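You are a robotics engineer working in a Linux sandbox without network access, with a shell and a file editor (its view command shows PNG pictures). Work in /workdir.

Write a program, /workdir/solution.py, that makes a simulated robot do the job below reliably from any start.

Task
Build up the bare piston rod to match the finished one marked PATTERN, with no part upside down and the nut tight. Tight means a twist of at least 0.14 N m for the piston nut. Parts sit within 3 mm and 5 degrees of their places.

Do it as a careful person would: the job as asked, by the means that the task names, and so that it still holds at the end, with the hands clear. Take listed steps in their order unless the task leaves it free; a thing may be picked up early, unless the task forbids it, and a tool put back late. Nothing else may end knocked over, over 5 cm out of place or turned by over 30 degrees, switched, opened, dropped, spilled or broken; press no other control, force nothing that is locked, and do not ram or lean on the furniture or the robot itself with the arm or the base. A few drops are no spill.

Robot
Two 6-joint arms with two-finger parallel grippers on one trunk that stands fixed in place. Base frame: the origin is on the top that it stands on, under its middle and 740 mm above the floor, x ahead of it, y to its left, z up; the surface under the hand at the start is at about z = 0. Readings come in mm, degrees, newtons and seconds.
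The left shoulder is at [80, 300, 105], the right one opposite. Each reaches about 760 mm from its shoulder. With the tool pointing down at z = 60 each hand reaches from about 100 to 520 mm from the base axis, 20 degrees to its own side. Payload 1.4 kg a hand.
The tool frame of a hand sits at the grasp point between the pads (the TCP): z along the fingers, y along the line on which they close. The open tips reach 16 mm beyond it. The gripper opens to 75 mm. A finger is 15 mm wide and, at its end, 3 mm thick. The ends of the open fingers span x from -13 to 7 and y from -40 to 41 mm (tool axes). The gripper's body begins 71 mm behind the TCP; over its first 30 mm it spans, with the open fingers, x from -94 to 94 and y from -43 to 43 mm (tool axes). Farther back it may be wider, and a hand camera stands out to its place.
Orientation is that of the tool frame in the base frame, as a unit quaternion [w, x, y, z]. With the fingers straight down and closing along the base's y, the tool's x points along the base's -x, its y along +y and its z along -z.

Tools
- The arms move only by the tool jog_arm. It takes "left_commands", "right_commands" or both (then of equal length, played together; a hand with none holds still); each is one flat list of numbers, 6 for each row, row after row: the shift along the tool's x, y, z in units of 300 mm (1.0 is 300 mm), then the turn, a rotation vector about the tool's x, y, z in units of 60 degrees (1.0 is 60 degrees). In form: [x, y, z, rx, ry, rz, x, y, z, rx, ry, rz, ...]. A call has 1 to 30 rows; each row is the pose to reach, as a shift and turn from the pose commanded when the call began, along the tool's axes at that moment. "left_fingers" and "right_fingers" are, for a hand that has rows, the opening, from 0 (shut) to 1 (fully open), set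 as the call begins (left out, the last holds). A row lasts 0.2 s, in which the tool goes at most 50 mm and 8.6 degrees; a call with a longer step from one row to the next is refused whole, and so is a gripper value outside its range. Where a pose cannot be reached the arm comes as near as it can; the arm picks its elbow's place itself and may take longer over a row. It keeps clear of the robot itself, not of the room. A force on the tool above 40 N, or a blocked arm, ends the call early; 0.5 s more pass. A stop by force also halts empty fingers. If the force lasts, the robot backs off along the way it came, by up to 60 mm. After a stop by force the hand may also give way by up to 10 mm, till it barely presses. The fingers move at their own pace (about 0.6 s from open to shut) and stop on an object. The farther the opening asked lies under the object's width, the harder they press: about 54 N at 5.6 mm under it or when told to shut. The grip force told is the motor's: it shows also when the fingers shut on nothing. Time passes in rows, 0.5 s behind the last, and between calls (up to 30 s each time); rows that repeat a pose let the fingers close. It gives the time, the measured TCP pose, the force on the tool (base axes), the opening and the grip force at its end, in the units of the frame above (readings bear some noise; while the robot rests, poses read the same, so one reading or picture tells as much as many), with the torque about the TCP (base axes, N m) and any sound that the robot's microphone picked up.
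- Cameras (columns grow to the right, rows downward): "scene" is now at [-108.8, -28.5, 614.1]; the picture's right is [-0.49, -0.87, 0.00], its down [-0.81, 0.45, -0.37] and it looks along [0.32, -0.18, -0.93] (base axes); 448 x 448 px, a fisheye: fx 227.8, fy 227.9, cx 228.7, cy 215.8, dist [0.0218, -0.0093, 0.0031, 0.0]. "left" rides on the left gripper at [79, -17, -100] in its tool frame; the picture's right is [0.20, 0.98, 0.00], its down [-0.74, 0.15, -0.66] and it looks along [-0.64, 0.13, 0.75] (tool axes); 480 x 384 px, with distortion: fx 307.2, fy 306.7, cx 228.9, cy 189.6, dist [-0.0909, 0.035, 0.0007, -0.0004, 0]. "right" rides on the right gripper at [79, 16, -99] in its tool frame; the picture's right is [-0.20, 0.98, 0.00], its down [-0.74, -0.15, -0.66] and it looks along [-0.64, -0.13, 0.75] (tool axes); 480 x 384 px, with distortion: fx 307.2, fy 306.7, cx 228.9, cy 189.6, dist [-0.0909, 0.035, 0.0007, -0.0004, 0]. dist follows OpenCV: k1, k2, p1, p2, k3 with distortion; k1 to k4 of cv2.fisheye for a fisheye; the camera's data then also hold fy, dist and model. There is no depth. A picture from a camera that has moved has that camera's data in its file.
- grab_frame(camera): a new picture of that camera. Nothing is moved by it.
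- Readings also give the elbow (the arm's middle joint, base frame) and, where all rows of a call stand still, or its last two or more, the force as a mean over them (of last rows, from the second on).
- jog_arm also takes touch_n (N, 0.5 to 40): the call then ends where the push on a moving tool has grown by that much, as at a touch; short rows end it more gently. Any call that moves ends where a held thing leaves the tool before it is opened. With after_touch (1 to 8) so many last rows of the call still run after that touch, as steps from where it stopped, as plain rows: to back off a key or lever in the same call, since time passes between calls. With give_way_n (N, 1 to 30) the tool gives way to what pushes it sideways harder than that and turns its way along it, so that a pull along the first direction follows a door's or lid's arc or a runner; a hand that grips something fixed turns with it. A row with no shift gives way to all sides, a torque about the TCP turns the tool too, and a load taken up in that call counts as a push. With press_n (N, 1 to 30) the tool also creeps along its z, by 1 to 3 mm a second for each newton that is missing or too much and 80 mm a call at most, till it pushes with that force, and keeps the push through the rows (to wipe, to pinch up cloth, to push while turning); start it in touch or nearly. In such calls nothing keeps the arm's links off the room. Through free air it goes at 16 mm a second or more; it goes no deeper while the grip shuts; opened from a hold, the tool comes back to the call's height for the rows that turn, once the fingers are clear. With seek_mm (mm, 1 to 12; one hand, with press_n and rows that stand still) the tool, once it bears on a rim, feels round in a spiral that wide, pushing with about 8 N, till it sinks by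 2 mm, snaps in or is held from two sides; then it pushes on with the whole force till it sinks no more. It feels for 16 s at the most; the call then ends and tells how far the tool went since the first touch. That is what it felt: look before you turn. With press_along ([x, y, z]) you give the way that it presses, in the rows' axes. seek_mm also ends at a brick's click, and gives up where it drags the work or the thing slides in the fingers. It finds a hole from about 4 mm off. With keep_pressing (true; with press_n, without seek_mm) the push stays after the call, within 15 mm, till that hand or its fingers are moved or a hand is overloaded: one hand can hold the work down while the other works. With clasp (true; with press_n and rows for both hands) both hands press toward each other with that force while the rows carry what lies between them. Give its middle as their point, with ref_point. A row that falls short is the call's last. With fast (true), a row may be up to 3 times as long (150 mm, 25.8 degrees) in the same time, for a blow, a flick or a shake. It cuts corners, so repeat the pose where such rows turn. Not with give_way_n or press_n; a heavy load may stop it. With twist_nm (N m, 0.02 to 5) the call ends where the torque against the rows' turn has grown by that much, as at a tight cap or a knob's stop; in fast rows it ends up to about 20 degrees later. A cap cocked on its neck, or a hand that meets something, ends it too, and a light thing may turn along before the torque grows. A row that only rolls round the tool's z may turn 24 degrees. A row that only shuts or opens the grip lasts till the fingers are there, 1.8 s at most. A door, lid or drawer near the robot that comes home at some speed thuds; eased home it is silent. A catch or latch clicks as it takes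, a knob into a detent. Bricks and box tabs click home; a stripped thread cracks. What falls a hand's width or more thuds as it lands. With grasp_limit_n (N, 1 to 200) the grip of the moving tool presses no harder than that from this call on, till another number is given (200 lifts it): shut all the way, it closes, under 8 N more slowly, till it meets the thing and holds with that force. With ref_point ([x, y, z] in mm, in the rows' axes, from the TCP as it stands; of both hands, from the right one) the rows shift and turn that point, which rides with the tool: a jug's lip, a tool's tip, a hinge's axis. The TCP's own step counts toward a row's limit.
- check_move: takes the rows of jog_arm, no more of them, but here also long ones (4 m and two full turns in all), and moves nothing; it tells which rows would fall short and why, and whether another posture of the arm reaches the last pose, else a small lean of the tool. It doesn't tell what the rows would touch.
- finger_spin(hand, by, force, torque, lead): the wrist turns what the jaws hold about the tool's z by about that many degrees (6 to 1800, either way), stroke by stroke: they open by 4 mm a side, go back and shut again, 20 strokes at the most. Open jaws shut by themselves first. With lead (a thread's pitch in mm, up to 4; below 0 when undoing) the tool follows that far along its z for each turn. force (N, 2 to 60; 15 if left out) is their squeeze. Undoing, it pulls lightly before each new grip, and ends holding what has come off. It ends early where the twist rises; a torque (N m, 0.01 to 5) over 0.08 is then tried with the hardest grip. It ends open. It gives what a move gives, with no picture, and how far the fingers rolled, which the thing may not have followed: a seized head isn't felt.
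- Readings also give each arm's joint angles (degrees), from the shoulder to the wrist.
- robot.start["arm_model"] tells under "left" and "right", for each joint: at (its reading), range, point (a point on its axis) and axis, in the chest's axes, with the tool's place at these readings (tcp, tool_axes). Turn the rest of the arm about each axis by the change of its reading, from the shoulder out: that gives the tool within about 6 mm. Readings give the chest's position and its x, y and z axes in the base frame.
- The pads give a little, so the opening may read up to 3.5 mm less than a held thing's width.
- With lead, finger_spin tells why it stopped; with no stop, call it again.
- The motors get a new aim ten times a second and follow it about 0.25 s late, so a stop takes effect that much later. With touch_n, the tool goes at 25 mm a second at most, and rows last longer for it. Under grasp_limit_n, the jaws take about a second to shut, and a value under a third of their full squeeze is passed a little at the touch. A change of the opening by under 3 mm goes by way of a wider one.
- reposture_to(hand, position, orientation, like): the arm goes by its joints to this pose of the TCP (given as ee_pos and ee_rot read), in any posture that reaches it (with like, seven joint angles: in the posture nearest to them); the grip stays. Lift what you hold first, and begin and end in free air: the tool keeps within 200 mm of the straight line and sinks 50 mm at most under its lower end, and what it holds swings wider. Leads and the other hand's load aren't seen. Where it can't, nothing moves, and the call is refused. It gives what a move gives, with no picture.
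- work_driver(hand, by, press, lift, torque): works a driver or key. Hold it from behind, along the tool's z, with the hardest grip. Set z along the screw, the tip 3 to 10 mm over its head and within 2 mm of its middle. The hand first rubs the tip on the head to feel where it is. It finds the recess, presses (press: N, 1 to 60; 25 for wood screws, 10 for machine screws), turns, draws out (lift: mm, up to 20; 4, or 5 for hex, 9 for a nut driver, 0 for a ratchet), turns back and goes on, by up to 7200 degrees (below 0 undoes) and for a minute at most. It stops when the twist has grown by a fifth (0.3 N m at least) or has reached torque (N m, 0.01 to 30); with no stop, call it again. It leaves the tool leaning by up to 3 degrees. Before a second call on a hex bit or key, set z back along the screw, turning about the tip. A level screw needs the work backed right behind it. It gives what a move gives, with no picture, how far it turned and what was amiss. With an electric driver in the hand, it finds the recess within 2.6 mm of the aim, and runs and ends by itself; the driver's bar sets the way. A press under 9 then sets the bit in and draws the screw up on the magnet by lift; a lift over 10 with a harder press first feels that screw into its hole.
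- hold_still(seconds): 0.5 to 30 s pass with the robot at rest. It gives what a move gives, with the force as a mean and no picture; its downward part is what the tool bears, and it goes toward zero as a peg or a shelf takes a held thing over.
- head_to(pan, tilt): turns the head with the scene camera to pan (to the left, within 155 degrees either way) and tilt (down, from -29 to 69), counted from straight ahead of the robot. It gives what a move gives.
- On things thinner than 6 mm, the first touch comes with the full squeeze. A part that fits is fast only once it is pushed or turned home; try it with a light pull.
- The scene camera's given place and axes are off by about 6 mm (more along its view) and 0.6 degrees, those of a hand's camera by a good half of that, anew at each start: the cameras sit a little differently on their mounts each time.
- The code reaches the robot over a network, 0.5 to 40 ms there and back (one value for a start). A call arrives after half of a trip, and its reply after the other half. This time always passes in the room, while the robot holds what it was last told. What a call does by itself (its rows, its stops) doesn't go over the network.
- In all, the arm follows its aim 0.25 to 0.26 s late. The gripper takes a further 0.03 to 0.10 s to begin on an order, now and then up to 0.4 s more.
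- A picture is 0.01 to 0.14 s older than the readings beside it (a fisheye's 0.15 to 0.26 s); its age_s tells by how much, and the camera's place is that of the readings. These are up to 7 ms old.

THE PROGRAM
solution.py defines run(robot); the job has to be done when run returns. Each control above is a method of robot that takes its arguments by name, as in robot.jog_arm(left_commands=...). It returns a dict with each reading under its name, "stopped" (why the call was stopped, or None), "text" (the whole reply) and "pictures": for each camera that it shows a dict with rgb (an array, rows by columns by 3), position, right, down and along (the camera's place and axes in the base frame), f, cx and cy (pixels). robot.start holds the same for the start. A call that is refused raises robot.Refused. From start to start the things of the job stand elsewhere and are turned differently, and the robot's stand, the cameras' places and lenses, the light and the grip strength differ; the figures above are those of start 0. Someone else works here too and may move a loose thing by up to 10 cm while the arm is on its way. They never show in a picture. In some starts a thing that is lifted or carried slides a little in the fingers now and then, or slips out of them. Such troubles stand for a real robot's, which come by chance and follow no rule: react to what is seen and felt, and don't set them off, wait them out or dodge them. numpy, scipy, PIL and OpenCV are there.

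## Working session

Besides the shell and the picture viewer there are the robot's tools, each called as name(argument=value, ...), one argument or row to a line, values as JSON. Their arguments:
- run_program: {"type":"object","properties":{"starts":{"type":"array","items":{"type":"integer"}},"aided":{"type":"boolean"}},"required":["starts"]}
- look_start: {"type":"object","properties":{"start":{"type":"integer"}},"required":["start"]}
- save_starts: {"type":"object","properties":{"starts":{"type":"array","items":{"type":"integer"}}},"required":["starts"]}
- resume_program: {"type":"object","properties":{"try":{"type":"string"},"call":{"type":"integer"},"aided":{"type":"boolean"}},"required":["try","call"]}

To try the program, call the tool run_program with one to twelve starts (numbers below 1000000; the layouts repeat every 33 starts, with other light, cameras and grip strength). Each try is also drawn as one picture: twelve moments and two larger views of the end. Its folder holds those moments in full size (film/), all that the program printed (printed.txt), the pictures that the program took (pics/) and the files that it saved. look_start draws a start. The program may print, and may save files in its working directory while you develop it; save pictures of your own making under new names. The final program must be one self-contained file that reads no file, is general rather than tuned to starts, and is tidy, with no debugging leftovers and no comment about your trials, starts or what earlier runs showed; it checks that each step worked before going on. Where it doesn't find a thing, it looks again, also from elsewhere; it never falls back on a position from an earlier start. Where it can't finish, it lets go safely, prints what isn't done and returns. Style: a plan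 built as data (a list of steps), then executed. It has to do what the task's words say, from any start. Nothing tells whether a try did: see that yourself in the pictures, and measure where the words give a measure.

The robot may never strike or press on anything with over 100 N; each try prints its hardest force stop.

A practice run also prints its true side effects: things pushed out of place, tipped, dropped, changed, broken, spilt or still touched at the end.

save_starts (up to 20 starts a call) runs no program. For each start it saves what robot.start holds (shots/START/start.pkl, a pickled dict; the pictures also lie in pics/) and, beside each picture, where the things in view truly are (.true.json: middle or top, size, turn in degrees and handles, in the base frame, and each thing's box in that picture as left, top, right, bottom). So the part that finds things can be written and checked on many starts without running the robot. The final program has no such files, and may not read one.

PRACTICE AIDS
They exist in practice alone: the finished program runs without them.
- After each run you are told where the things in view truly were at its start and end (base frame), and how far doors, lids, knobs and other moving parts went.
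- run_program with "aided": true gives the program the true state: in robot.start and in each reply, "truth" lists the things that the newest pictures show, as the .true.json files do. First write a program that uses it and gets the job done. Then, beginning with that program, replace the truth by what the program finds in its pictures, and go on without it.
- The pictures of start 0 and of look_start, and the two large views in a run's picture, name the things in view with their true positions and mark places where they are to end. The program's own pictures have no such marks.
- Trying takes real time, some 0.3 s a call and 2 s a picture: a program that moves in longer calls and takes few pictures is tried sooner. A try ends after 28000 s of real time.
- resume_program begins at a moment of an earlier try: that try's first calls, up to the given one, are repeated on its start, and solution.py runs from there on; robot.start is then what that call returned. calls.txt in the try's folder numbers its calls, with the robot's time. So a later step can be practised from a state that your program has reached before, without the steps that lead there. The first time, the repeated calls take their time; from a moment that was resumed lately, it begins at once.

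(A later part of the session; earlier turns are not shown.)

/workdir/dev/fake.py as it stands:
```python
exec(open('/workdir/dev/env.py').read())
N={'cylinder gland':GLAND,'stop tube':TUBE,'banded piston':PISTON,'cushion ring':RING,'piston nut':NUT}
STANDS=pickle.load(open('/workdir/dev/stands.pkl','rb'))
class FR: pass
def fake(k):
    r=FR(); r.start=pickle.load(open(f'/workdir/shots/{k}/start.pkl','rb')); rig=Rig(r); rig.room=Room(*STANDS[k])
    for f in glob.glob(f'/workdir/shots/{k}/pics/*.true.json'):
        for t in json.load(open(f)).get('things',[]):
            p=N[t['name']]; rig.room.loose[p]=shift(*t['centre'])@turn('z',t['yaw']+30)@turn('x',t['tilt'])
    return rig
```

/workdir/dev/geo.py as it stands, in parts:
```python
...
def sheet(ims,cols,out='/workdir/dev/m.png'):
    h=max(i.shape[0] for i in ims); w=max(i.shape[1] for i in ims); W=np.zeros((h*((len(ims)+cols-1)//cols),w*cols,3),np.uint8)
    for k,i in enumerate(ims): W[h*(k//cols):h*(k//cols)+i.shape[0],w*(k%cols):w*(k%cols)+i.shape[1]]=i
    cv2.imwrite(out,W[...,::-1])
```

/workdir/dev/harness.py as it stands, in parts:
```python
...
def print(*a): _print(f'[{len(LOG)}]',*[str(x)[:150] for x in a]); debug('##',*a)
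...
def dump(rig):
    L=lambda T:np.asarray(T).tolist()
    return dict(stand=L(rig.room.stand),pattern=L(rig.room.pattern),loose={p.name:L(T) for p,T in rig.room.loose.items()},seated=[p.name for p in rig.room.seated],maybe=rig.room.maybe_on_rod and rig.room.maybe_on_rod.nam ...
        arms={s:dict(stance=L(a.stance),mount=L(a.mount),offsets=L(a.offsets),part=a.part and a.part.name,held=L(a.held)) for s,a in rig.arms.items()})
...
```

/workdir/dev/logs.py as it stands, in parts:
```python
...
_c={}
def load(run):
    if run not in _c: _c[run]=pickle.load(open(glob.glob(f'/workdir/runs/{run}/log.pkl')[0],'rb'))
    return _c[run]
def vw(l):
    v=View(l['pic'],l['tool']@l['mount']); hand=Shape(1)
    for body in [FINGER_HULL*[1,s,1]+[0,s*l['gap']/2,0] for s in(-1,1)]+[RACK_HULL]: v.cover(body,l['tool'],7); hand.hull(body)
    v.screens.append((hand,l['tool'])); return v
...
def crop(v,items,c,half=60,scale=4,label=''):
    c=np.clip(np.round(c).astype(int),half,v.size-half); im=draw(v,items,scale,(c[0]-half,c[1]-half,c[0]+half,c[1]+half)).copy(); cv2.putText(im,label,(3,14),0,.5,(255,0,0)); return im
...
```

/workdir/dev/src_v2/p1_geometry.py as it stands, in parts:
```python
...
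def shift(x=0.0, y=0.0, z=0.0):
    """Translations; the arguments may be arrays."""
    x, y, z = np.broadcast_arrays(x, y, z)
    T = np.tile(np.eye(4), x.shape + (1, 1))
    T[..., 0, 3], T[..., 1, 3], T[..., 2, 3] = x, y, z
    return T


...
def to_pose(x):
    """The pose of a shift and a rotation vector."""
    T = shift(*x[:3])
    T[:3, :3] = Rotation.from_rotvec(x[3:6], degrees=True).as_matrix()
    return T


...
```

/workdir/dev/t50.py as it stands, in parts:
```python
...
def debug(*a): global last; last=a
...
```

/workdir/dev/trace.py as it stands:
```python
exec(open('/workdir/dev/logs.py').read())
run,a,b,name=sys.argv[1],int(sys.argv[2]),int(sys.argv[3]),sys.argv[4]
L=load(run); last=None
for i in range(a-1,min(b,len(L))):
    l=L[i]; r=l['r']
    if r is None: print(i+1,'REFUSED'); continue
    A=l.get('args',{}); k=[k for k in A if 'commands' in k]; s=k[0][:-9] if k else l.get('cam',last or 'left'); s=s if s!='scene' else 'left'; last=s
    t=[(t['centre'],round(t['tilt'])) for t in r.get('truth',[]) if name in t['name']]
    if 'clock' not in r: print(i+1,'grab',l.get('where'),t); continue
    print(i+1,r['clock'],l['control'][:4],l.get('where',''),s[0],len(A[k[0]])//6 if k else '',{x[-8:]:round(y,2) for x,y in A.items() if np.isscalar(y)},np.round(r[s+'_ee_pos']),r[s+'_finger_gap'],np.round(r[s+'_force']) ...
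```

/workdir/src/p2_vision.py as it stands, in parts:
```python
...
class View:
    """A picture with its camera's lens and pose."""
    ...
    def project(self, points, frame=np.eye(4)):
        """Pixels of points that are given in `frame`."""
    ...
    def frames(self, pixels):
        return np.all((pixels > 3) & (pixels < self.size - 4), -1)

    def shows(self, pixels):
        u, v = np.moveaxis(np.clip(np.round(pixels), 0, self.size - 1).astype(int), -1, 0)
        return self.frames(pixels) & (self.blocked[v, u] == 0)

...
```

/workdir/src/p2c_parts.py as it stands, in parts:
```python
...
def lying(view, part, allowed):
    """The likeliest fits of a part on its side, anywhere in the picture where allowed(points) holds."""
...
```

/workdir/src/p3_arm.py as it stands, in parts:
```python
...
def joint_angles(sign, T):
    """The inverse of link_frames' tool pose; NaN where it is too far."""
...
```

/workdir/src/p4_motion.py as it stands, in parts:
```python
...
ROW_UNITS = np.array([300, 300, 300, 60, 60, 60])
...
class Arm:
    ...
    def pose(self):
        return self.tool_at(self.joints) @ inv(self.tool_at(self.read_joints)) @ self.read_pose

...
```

```bash
cd /workdir/runs && cat > ../dev/dbg.sh <<'E'
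#!/bin/bash
echo "===== $1"; awk -v a=$2 -v b=$3 '{n=substr($1,2)+0; if(n>=a&&n<=b)print}' /workdir/runs/$1/debug.txt | grep -v "trouble" | sed "s/np.float64//g; s/  */ /g" | cut -c1-${4:-190}
E
chmod +x ../dev/dbg.sh; for s in 64 53 55 61; do n=$(grep "push.*'nut'" 018_start$s/debug.txt | head -1 | sed 's/\[//; s/\].*//'); ../dev/dbg.sh 018_start$s $((n-4)) $((n+14)) | grep -v "side view"; done; cd ..; python dev/trace.py 018_start62 238 243 piston | cut -c1-200; python dev/trace.py 018_start56 104 113 gland | cut -c1-200
```

```text
===== 018_start64
[309] in hand nut 47.18 47.18 [ 0.1 -0. -0.4] 0.0 18.2 [('nut', 231.0, -24.0, 207.0, 2)]
[309] again 0.74 [-0.7 -0.7 -0.3 -0. -0.2 -0.1] [0.9 0.7 0. 0.2]
[311] push -2.0 1.99 [-1. 1. 0.5 0. ] [-0.4, -2.0, -1.6] d): the force on the tool changed b [('nut', 230.0, -25.0, 199.0, 0)]
[312] pressed [232.7 -25.6 218.5] [6.8, -6.6, 5.8] 
[313] eased [232.8 -25.6 218.8] [6.1, -4.8, 2.7]
[313] seek -1.03 [ 1.6 0.1 5.7 -3.2] [6.1, -4.8, 2.7] [('nut', 230.0, -25.0, 199.0, 0)]
[314] in hand nut 45.59 45.59 [ 0.8 0.1 -0.9] 0.0 18.2 [('nut', 230.0, -25.0, 199.0, 0)]
[314] again 0.84 [-3.7 0.9 -1.1 -0. 0.4 0. ] [ 2.4 -1.2 -6.4 2.5]
[314] ## put the nut on the rod: the nut is not over the rod's middle
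[318] ## put the nut on the rod: the right arm was stopped on its way: stopped in row 5 (right hand): the held thing left the tool; the commanded pose is now the measured one
[323] on rod nut 0.38 [ 0.6 -0.5 9.8]
[325] on rod nut 0.65 [-0.1 0.2 10. ]
[325] ## mounted all
[325] ## calls 325 real 1161
===== 018_start53
[348] push -2.0 -0.6 [-0.1 -0.1 0.1 0.1] [2.0, -0.3, 1.9] [('nut', 230.0, -25.0, 199.0, 0)]
[349] in hand nut 53.09 53.09 [ 0.5 0.1 -0.8] 0.1 20.8 [('nut', 230.0, -25.0, 199.0, 0)]
[349] again 0.71 [ 0.1 0.1 -0.1 0. -0.1 -0.1] [ 0. -0.4 0.2 0.2]
[350] let go -0.84 [0.2, 0.3, 0.2] [('nut', 230.0, -25.0, 199.0, 0)]
[354] on rod nut 0.48 [ 0.1 -0.2 10. ]
[354] ## mounted all
[354] ## calls 354 real 1158
===== 018_start55
[334] push -2.0 -0.65 [-0.2 0.7 -0.4 -0.2] [-2.3, 0.4, 1.9] [('nut', 330.0, 25.0, 199.0, 0)]
[335] in hand nut 56.5 56.5 [ 0.2 0. -0.3] 0.0 20.7 [('nut', 330.0, 25.0, 199.0, 0)]
[335] again 0.85 [ 0.2 -0.2 0.3 0. 0.2 -0.2] [ 0. -0.4 0.2 0.3]
[336] let go -0.81 [0.1, 0.7, 0.6] [('nut', 330.0, 25.0, 199.0, 0)]
[340] on rod nut 0.55 [ 0.1 -0.2 9.6]
[340] ## mounted all
[340] ## calls 340 real 1065
===== 018_start61
[378] in hand nut 55.76 55.76 [ 0.4 -0.1 -0.7] 0.1 20.9 [('nut', 380.0, 76.0, 208.0, 1)]
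[378] again 0.76 [-0.2 -1.3 -0.1 0. -0. 0.1] [ 0.4 1.3 -0.2 0.1]
[381] push -2.0 0.49 [-0.5 -0.2 -0. -0. ] [3.8, 0.7, 4.1] [('nut', 380.0, 75.0, 199.0, 0)]
[382] in hand nut 54.37 54.37 [-0.6 0.2 1. ] 0.0 20.9 [('nut', 380.0, 75.0, 199.0, 0)]
[382] again 0.78 [ 0. -0.1 -0. 0.1 0. 0. ] [ 0.1 -0.9 0. 0.1]
[383] let go -2.65 [1.1, 0.5, 0.0] [('nut', 380.0, 75.0, 199.0, 0)]
[387] on rod nut 0.43 [-0.2 -0.1 9.6]
[387] ## mounted all
[387] ## calls 387 real 1160
238 579.3 jog_  l 6 {} [-68. 389. 102.] 74.6 [-2. -0. -0.] [([361.0, 271.0, 23.0], 90), ([208.0, -156.0, 9.0], 0)]  
239 grab view_of [([361.0, 271.0, 23.0], 90), ([208.0, -156.0, 9.0], 0)]
240 587.3 jog_  l 20 {} [-11. 149. 110.] 74.6 [ 0. -1.  1.] [([361.0, 271.0, 23.0], 90), ([208.0, -156.0, 9.0], 0)]  
241 grab view_of [([361.0, 271.0, 23.0], 90), ([208.0, -156.0, 9.0], 0)]
242 607.7 jog_  l 29 {} [140. 162. 119.] 74.6 [ 0. -2.  1.] [([361.0, 271.0, 23.0], 90), ([208.0, -156.0, 9.0], 0)]  
243 609.7 hold  l  {'seconds': 1.5} [140. 163. 119.] 74.6 [-1. -1. -0.] [([361.0, 271.0, 23.0], 90), ([208.0, -156.0, 9.0], 0)]  
104 grab view_of [([111.0, 89.0, 26.0], 100)]
105 313.3 jog_  r 13 {} [ 227. -418.  248.] 74.8 [-1.  0. -2.] [([111.0, 89.0, 26.0], 100)]  
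106 317.3 jog_  l 17 {} [-29. 113. 126.] 75.1 [0. 0. 1.] [([111.0, 89.0, 26.0], 100)]  
107 grab view_of [([111.0, 89.0, 26.0], 100)]
108 327.4 jog_  l 22 {} [-70. 237.  91.] 75.1 [-0. -1.  1.] [([111.0, 89.0, 26.0], 100)]  
109 grab view_of [([111.0, 89.0, 26.0], 100)]
110 362.3 jog_  l 25 {} [-114.  -72.   98.] 75.1 [-1.  0.  1.] [([111.0, 89.0, 26.0], 100)]  
111 364.3 hold  l  {'seconds': 1.5} [-114.  -72.   98.] 75.1 [-1. -1.  0.] [([111.0, 89.0, 26.0], 100)]  
112 375.6 hold  l  {'seconds': 1.5} [-114.  -72.   98.] 75.1 [-1.  0. -0.] [([111.0, 89.0, 26.0], 100)]  
113 396.4 hold  l  {'seconds': 1.5} [-114.  -72.   98.] 75.1 [-1.  0. -0.] [([111.0, 89.0, 26.0], 100)]  
```

```bash
cd /workdir && cat > dev/txt.py <<'E'
exec(open('/workdir/dev/logs.py').read())
for a in sys.argv[1:]:
    run,n=a.split(':'); L=load(run); l=L[int(n)-1]; A=l['args']; k=[k for k in A if 'commands' in k][0]; s=k[:-9]; sg=1 if s=='left' else -1
    prev=[x['r'] for x in L[:int(n)-1] if x['r'] and 'clock' in x['r']][-1]
    T=shift(*prev[s+'_ee_pos']); T[:3,:3]=Rotation.from_quat(np.roll(prev[s+'_ee_rot'],-1)).as_matrix()
    rows=np.reshape(A[k],(-1,6))*ROW_UNITS; P=np.array([T@to_pose(r) for r in rows]); q=joint_angles(sg,P)
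    print('==',a,s,'from',prev[s+'_joint angles']); 
    for i in sorted(set(np.linspace(0,len(q)-1,5).astype(int))): print('  row',i+1,P[i,:3,3].round(),q[i].round())
    if l['r']: print('  ended',l['r'][s+'_ee_pos'],l['r'][s+'_joint angles'],l['r'][s+'_force']); print('\n'.join('  | '+x[:260] for x in l['r']['text'].split('\n') if not x.startswith(('clock','left_','right_','chest','head','stops','left joints','right joints'))))
    else: print(np.abs(np.diff(rows,axis=0))[-3:].round(1))
E
python dev/txt.py 018_start62:242 018_start56:110 018_start64:68 018_start64:64
```

```text
== 018_start62:242 left from [156.3, -8.4, 0.0, 129.4, 82.2, 116.2, -67.0]
  row 1 [  2. 144. 111.] [152.  -9. 130.  82. 117. -67.]
  row 8 [155. 171. 120.] [106. -18. 137.  84. 123. -73.]
  row 15 [248. 283. 122.] [ 49. -16. 134.  79. 125. -84.]
  row 22 [214. 456. 127.] [ -7. -15. 131.  74. 127. -96.]
  row 29 [ 45. 548. 134.] [ -60.  -13.  128.   69.  129. -107.]
  ended [139.5, 162.4, 118.8] [112.0, -17.8, 0.0, 136.7, 83.3, 122.8, -72.0] [0.1, -2.0, 0.8]
  | left hand out of reach, approached as far as the arm can: row 7 (row 7: the arm would meet the robot's body; short by 8.0 mm and 2.0 degrees)
== 018_start56:110 left from [127.7, 5.2, 0.0, 121.3, 83.1, 74.1, 26.6]
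  row 1 [-72. 231.  89.] [128.   6. 120.  82.  75.  24.]
  row 7 [-100.  148.   70.] [131.  13. 107.  74.  82.  -6.]
  row 13 [-152.   55.   67.] [135.  20.  94.  66.  88. -36.]
  row 19 [-166.  -26.   82.] [134.  24.  88.  60.  99. -63.]
  row 25 [ -64. -106.  121.] [125.  23.  90.  58. 124. -97.]
  ended [-113.8, -72.0, 98.5] [129.4, 23.5, 0.0, 88.7, 59.6, 111.6, -80.4] [-1.1, 0.4, 0.8]
  | left hand out of reach, approached as far as the arm can: row 22 (row 22: the arm would meet the robot's body; short by 5.0 mm and 1.0 degrees)
== 018_start64:68 right from [23.4, 10.6, 0.0, 133.9, 85.7, 15.7, 11.9]
  row 1 [122. -92. 162.] [ 25.   9. 133.  85.  18.  13.]
  row 8 [  45. -106.  150.] [ 51.  -7. 125.  80.  45.  30.]
  row 15 [  21. -108.  169.] [ 77. -23. 117.  75.  72.  47.]
  row 22 [   4. -103.  255.] [102. -39. 108.  70.  99.  64.]
  row 30 [  32. -148.  416.] [-48. -32. 102. 188.  48. -97.]
[[15.5  7.1 12.6  5.5  1.7  1.4]
 [14.2  8.  14.3  5.3  2.   2.1]
 [21.4 20.3 17.2  9.1  1.8  4.2]]
== 018_start64:64 right from [23.5, 20.0, 0.0, 137.4, 72.5, 16.3, 11.0]
  row 1 [130. -93. 103.] [ 23.  22. 138.  71.  16.  11.]
  row 3 [130. -93.  89.] [ 23.  25. 138.  67.  16.  11.]
  row 5 [130. -94.  74.] [ 23.  28. 138.  63.  17.  11.]
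  row 7 [131. -94.  60.] [ 23.  31. 138.  60.  17.  12.]
  row 10 [131. -94.  38.] [ 23.  36. 138.  55.  17.  12.]
  ended [135.2, -89.1, 100.8] [23.3, 24.2, 0.0, 138.1, 69.5, 13.2, 12.2] [1.3, 3.1, 3.6]
  | the right forearm leant on something, up to 17 N
  | stopped in row 5 (right hand): the arm was blocked (forearm on something outside); the commanded pose is now the measured one
```

```bash
cd /workdir && dev/dbg.sh 018_start48 300 404 150 | grep -v "lying nut 0.[012]\|lying nut 0 \|still there [gsc]" | head -40; python dev/trace.py 018_start48 314 318 nut | cut -c1-170; python dev/txt.py 018_start48:318 | tail -3;  python dev/trace.py 018_start48 345 352 nut | cut -c1-170; dev/dbg.sh 018_start57 415 470 150 | grep -v "lying piston 0.[012]\|lying piston 0 \|still there [gscn]" | head -30
```

```text
===== 018_start48
[310] lying nut 0.32 [186.3 201. 9.8]
[310] pick nut right 17.33 -57 [186.3 201. 9.8] [0.6 0.8 0. ]
[312] still there nut 0.46 1.0 [3. 8. 1.3]
[316] seen again 0.44 [ 1. -1.7 2.9] [-0.3, 1.7, 0.1]
[318] ## put the nut on the rod: the right hand fell short by 6 mm
[319] pick nut right 17.3 -64 [189.3 209. 11.1] [0.6 0.8 0. ]
[322] still there nut 0.47 1.0 [-0.2 -1.4 0.6]
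[325] seen again 0.49 [-0.1 -1.4 1.8] [0.0, 0.2, 0.2]
[327] ## put the nut on the rod: the right hand fell short by 5 mm
[328] pick nut right 15.16 -50 [189.1 207.7 11.7] [0.5 0.8 0. ]
[331] still there nut 0.53 1.0 [2.6 2.4 1.1]
[334] seen again 0.49 [ 0.2 -0.9 0.4] [-0.7, -1.3, 0.2]
[335] ## put the nut on the rod: the right hand fell short by 7 mm
[336] pick nut left 18.55 -105 [191.7 210.1 12.8] [0.5 0.8 0. ]
[340] still there nut 0.44 1.0 [-10.6 -10.1 1.5]
[340] lying nut 0.33 [179.4 198.5 10.8]
[344] seen again 0.74 [-0.9 -1.9 4. ] [-0.2, 0.5, 1.2]
[349] seen again 0.46 [0.5 0.9 0.2] [0.3, -0.2, -1.0]
[351] ## put the nut on the rod: the left arm was stopped: stopped in row 11 (left hand): the held thing left the tool; the commanded pose is now the 
[365] lying nut 0.38 [182.7 230.5 10.3]
[365] pick nut right 18.53 -64 [182.7 230.5 10.3] [ 0.3 1. -0. ]
[368] still there nut 0.57 1.0 [9.3 8.2 0.9]
[371] seen again 0.54 [-0.8 0.2 2.6] [-0.8, 0.9, -0.2]
[373] ## put the nut on the rod: the right hand fell short by 6 mm
[374] pick nut right 18.84 -57 [192. 238.7 11.2] [ 0.3 1. -0. ]
[377] still there nut 0.53 1.0 [-2.3 3.1 1. ]
[381] seen again 0.46 [ 1.3 -3.3 2. ] [0.0, -2.5, 0.5]
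[383] ## put the nut on the rod: the right hand fell short by 7 mm
[384] pick nut right 18.33 -50 [189.7 241.8 12.3] [ 0.2 1. -0. ]
[387] still there nut 0.59 1.0 [-0. -0.9 1. ]
[390] seen again 0.52 [-0.6 -1.7 0.3] [0.4, -0.7, 0.2]
[391] ## put the nut on the rod: the right hand fell short by 8 mm
[392] pick nut left 3.51 -64 [189.7 240.9 13.2] [ 0.3 1. -0. ]
[396] still there nut 0.66 1.0 [-6.9 -8.1 -2.1]
[399] seen again 0.74 [ 0.2 -1.3 -1.8] [-0.8, 0.2, -1.3]
[401] seen again 0.74 [ 0. -0.8 0.3] [0.1, 0.7, 0.6]
[404] ## put the nut on the rod: the nut has left the fingers
314 622.2 jog_  r 1 {} [173. 188.  50.] 75.0 [-0. -2. -0.] [([187.0, 197.0, 10.0], 90)]  
315 623.2 jog_  r 1 {'_limit_n': 200, '_fingers': 0.53} [173. 187.  49.] 40.0 [-0.  2.  0.] [([187.0, 197.0, 10.0], 90)]  
316 grab seen_again [([187.0, 197.0, 10.0], 90)]
317 624.7 jog_  r 5 {} [181. 198.  25.] 39.8 [-2. -8.  9.] [([187.0, 197.0, 10.0], 90)]  
318 625.5 jog_  r 1 {} [182. 198.  24.] 39.8 [-4. -9. 18.] [([187.0, 197.0, 10.0], 90)]  
  row 1 [185. 202.  20.] [ 79.  38.  81.  30. 104.  21.]
  ended [181.8, 198.2, 24.0] [78.9, 37.7, 0.0, 80.5, 31.1, 103.6, 20.6] [-4.2, -8.8, 18.3]

345 670.8 jog_  l 4 {} [179. 186.  25.] 39.5 [0. 0. 0.] [([187.0, 197.0, 10.0], 90)]  
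346 671.5 jog_  l 1 {} [180. 186.  24.] 39.5 [-0.  1.  2.] [([187.0, 197.0, 10.0], 90)]  
347 672.2 jog_  l 1 {} [179. 186.  23.] 39.5 [ 1.  0. -0.] [([187.0, 197.0, 10.0], 90)]  
348 672.9 jog_  l 1 {} [180. 187.  24.] 39.5 [ 0. -0. -1.] [([187.0, 197.0, 10.0], 90)]  
349 grab seen_again [([187.0, 197.0, 10.0], 90)]
350 673.9 jog_  l 1 {'_limit_n': 200, '_fingers': 0.0} [180. 187.  24.] 20.8 [-0. -0.  0.] [([188.0, 197.0, 10.0], 90)]  
351 676.5 jog_  l 12 {} [179. 188.  76.] 0.0 [0. 0. 2.] [([191.0, 229.0, 10.0], 90)] stopped in row 11 (left hand): the held thing left the tool; the comma 
352 678.5 hold  l  {'seconds': 1.5} [179. 188.  76.] 0.0 [-0.  0.  0.] [([191.0, 229.0, 10.0], 90)]  
===== 018_start57
[417] lying piston 0.3 [ 317.8 -234. 22.6]
[417] pick piston right 18.83 -57 [ 317.8 -234. 22.6] [-0.9 0.4 0. ]
[419] still there piston 0.6 1.0 [ 2.3 -0.5 -0. ]
[422] seen again 0.62 [ 0.4 -1.6 -0.7] [1.2, 1.2, 0.5]
[426] seen again 0.77 [-0.2 0.2 0. ] [0.6, 1.0, -0.2]
[429] in hand piston 51.18 51.18 [-1.1 0.3 2.3] 0.1 45.0 [('pisto', 272.0, -214.0, 89.0, 89)]
[430] ## put the piston on the rod: the right arm was stopped on its way: stopped in row 10 (right hand): the held thing left the tool; the commanded 
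[437] pick piston right 10.9 -30 [ 158.7 -226.2 10.2] [ 0. -0. 1.]
[443] seen again 0.71 [ 1.4 -0.6 -0.9] [0.2, 0.2, 0.2]
[447] seen again 0.82 [ 0.4 -0.1 0.2] [0.5, 0.8, -0.8]
[449] ## put the piston on the rod: the right arm was stopped: stopped in row 12 (right hand): the held thing left the tool; the commanded pose is now
[456] pick piston left 10.68 -35 [ 155.2 -231.4 10.6] [-0. -0. 1.]
[462] seen again 0.76 [0.4 0.1 1.1] [1.7, -2.0, 0.9]
[466] seen again 0.83 [-0. -0.4 0.8] [-0.1, 0.4, -0.3]
[469] in hand piston 49.04 49.04 [-0.4 0.6 0.3] 0.0 45.6 [('pisto', 162.0, -224.0, 73.0, 178)]
[470] ## put the piston on the rod: the left arm was stopped on its way: stopped in row 29 (left hand): the held thing left the tool; the commanded po
```

```bash
cd /workdir && cat > dev/t52.py <<'E'
import pickle,glob,sys,numpy as np
N={'cylinder gland':'gland','stop tube':'stop tube','banded piston':'piston','cushion ring':'cushion ring','piston nut':'nut'}
for f in sorted(sum([glob.glob(f'/workdir/runs/{r}*/log.pkl') for r in sys.argv[1:]],[])):
    if '018_start58' in f: continue
    L=pickle.load(open(f,'rb')); out=[]; g={}; prev=None
    for i,l in enumerate(L):
        r=l['r']
        if not r or 'clock' not in r: continue
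        for s in('left','right'):
            held=r[s+'_grasp_force']>8 and r[s+'_finger_gap']>10
            if held and s not in g: g[s]=(r['clock'],r[s+'_finger_gap'],r[s+'_grasp_force'],np.array(r[s+'_ee_pos']))
            if not held and s in g:
                t0,gap,F,p0=g.pop(s); drop=r[s+'_grasp_force']>8
                if drop:
                    name={53:'gland',45:'g/pis',33:'tube',25:'ring'}.get(int(gap+.3),'nut' if gap<22 else gap); p=np.array(r[s+'_ee_pos'])
                    later=[x['r'] for x in L[i+1:i+3] if x['r'] and 'truth' in x['r']]; T=later[-1]['truth'] if later else []; B={t['name']:t for t in prev.get('truth',[])}
                    mv=[(round(np.linalg.norm((t['centre']-p)[:2])),t['tilt']) for t in T if t['name'] in B and np.linalg.norm(np.subtract(t['centre'],B[t['name']]['centre']))>15]
                    out.append(f"\n   DROP {i+1} {name} F{F:.0f} after {r['clock']-t0:.1f}s z{p[2]:.0f} moved {np.linalg.norm(p-p0):.0f} -> {mv}\n   ")
                elif r['clock']-t0>7.5: out.append(f"{r['clock']-t0:.0f}")
        prev=r
    if any('DROP' in o for o in out): print(f[14:25],*out)
E
python dev/t52.py 016 017 018 | grep -v '^ *$'
```

```text
016_start39 
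   DROP 60 gland F59 after 2.9s z90 moved 59 -> [(21, 180)]
    19 41 32 36 35 37 10
016_start43 19 42 
   DROP 165 tube F55 after 7.4s z99 moved 113 -> [(179, 180)]
    30 35 35 
   DROP 271 nut F55 after 8.9s z216 moved 203 -> [(157, 0)]
    28
016_start44 
   DROP 68 gland F53 after 7.5s z234 moved 256 -> [(103, 0)]
   DROP 147 g/pis F52 after 3.3s z99 moved 65 -> [(25, 0)]
017_start48 38 39 34 
   DROP 160 45.7 F52 after 6.5s z111 moved 147 -> [(118, 0)]
    20 23 105
017_start64 20 
   DROP 76 g/pis F51 after 10.3s z177 moved 86 -> [(268, 180)]
018_start48 
   DROP 61 gland F52 after 6.5s z167 moved 156 -> [(46, 180)]
    25 41 12 31 22 12 28 
   DROP 291 nut F52 after 50.9s z191 moved 510 -> [(33, 90)]
   DROP 351 nut F52 after 2.6s z76 moved 52 -> [(43, 90)]
   DROP 403 nut F52 after 3.3s z90 moved 79 -> [(33, 90)]
018_start56 
   DROP 69 gland F54 after 3.8s z104 moved 81 -> [(57, 100)]
018_start57 27 36 17 31 13 
   DROP 430 g/pis F59 after 7.5s z123 moved 119 -> [(97, 180)]
   DROP 449 g/pis F60 after 2.9s z80 moved 60 -> []
   DROP 470 g/pis F60 after 10.3s z198 moved 340 -> [(1877, 90)]
018_start61 
   DROP 58 gland F57 after 2.7s z76 moved 53 -> [(8, 180)]
    23 36 50 28 25 
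   DROP 235 24.5 F56 after 5.7s z100 moved 86 -> [(43, 180)]
    18 
   DROP 280 24.5 F56 after 8.7s z187 moved 249 -> [(17, 0)]
    14 18 13 19
018_start64 74 43 12 31 23 13 28 
   DROP 318 nut F51 after 47.4s z258 moved 366 -> []
```

```bash
cd /workdir && cat > dev/t53.py <<'E'
exec(open('/workdir/dev/logs.py').read())
N['stage chamber']=None
D=[]; S=[]
for d in sorted(glob.glob('/workdir/runs/01[678]_*')):
    run=d.split('/')[-1]
    if not os.path.exists(d+'/log.pkl'): continue
    L=load(run); seen=[]; last=None; st=None
    for i,l in enumerate(L):
        if l['r'] and 'clock' in l['r']: last=l['r']
        if 'state' in l: st=l['state']
        if l['control']!='grab': continue
        T=[t for t in l['r'].get('truth',[]) if N[t['name']]]
        if l['cam']=='scene': S.append(dict(run=run,i=i,pic=l['pic'],truth=T,r=last,state=st)); continue
        if l.get('part') or l['where'] not in('view_of','pick_up'): continue
        v=View(l['pic'],l['tool']@l['mount']); ly=[t for t in T if 60<t['tilt']<120 and t['centre'][2]<35 and v.frames(v.project(t['centre'])) and np.linalg.norm(t['centre']-v.pose[:3,3])<340]
        if ly or (i%7==0 and len(seen)<6 and run<'018'):
            seen.append(i); D.append(dict({k:l[k] for k in('pic','tool','mount','gap','state','where')},run=run,i=i,lying=ly,truth=T))
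    _c.clear()
pickle.dump(D,open('/workdir/dev/lying.pkl','wb')); pickle.dump(S,open('/workdir/dev/scenes.pkl','wb'))
import collections; print(len(D),len(S),collections.Counter((t['name'],d['run'][4:]) for d in D for t in d['lying']))
ims=[]
for name,n in (('banded piston',18),('cylinder gland',6),('stop tube',6),('cushion ring',6),('piston nut',6)):
    E=[(d,t) for d in D for t in d['lying'] if t['name']==name and vw(d).shows(vw(d).project(t['centre']))]
    for k in sorted(set(np.linspace(0,len(E)-1,n).astype(int))) if E else ():
        d,t=E[k]; v=vw(d); ims.append(crop(v,[],v.project(t['centre']),75,1,f"{d['run'][-2:]}:{d['i']+1}"))
ims=[cv2.resize(i,None,fx=1.3,fy=1.3) for i in ims]
sheet(ims,7)
E
python dev/t53.py
```

```text
416 168 Counter({('banded piston', 'start58'): 123, ('cylinder gland', 'start36'): 63, ('piston nut', 'start48'): 60, ('banded piston', 'start57'): 23, ('banded piston', 'start62'): 22, ('piston nut', 'start51'): 12, ('cylinder gland', 'start56'): 7, ('stop tube', 'start64'): 7, ('piston nut', 'start53'): 5, ('stop tube', 'start57'): 4, ('piston nut', 'start61'): 3, ('stop tube', 'start48'): 2, ('cushion ring', 'start48'): 2, ('stop tube', 'start53'): 2, ('stop tube', 'start55'): 2, ('piston nut', 'start55'): 2, ('cushion ring', 'start61'): 2, ('cushion ring', 'start64'): 2, ('stop tube', 'start58'): 1})
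```

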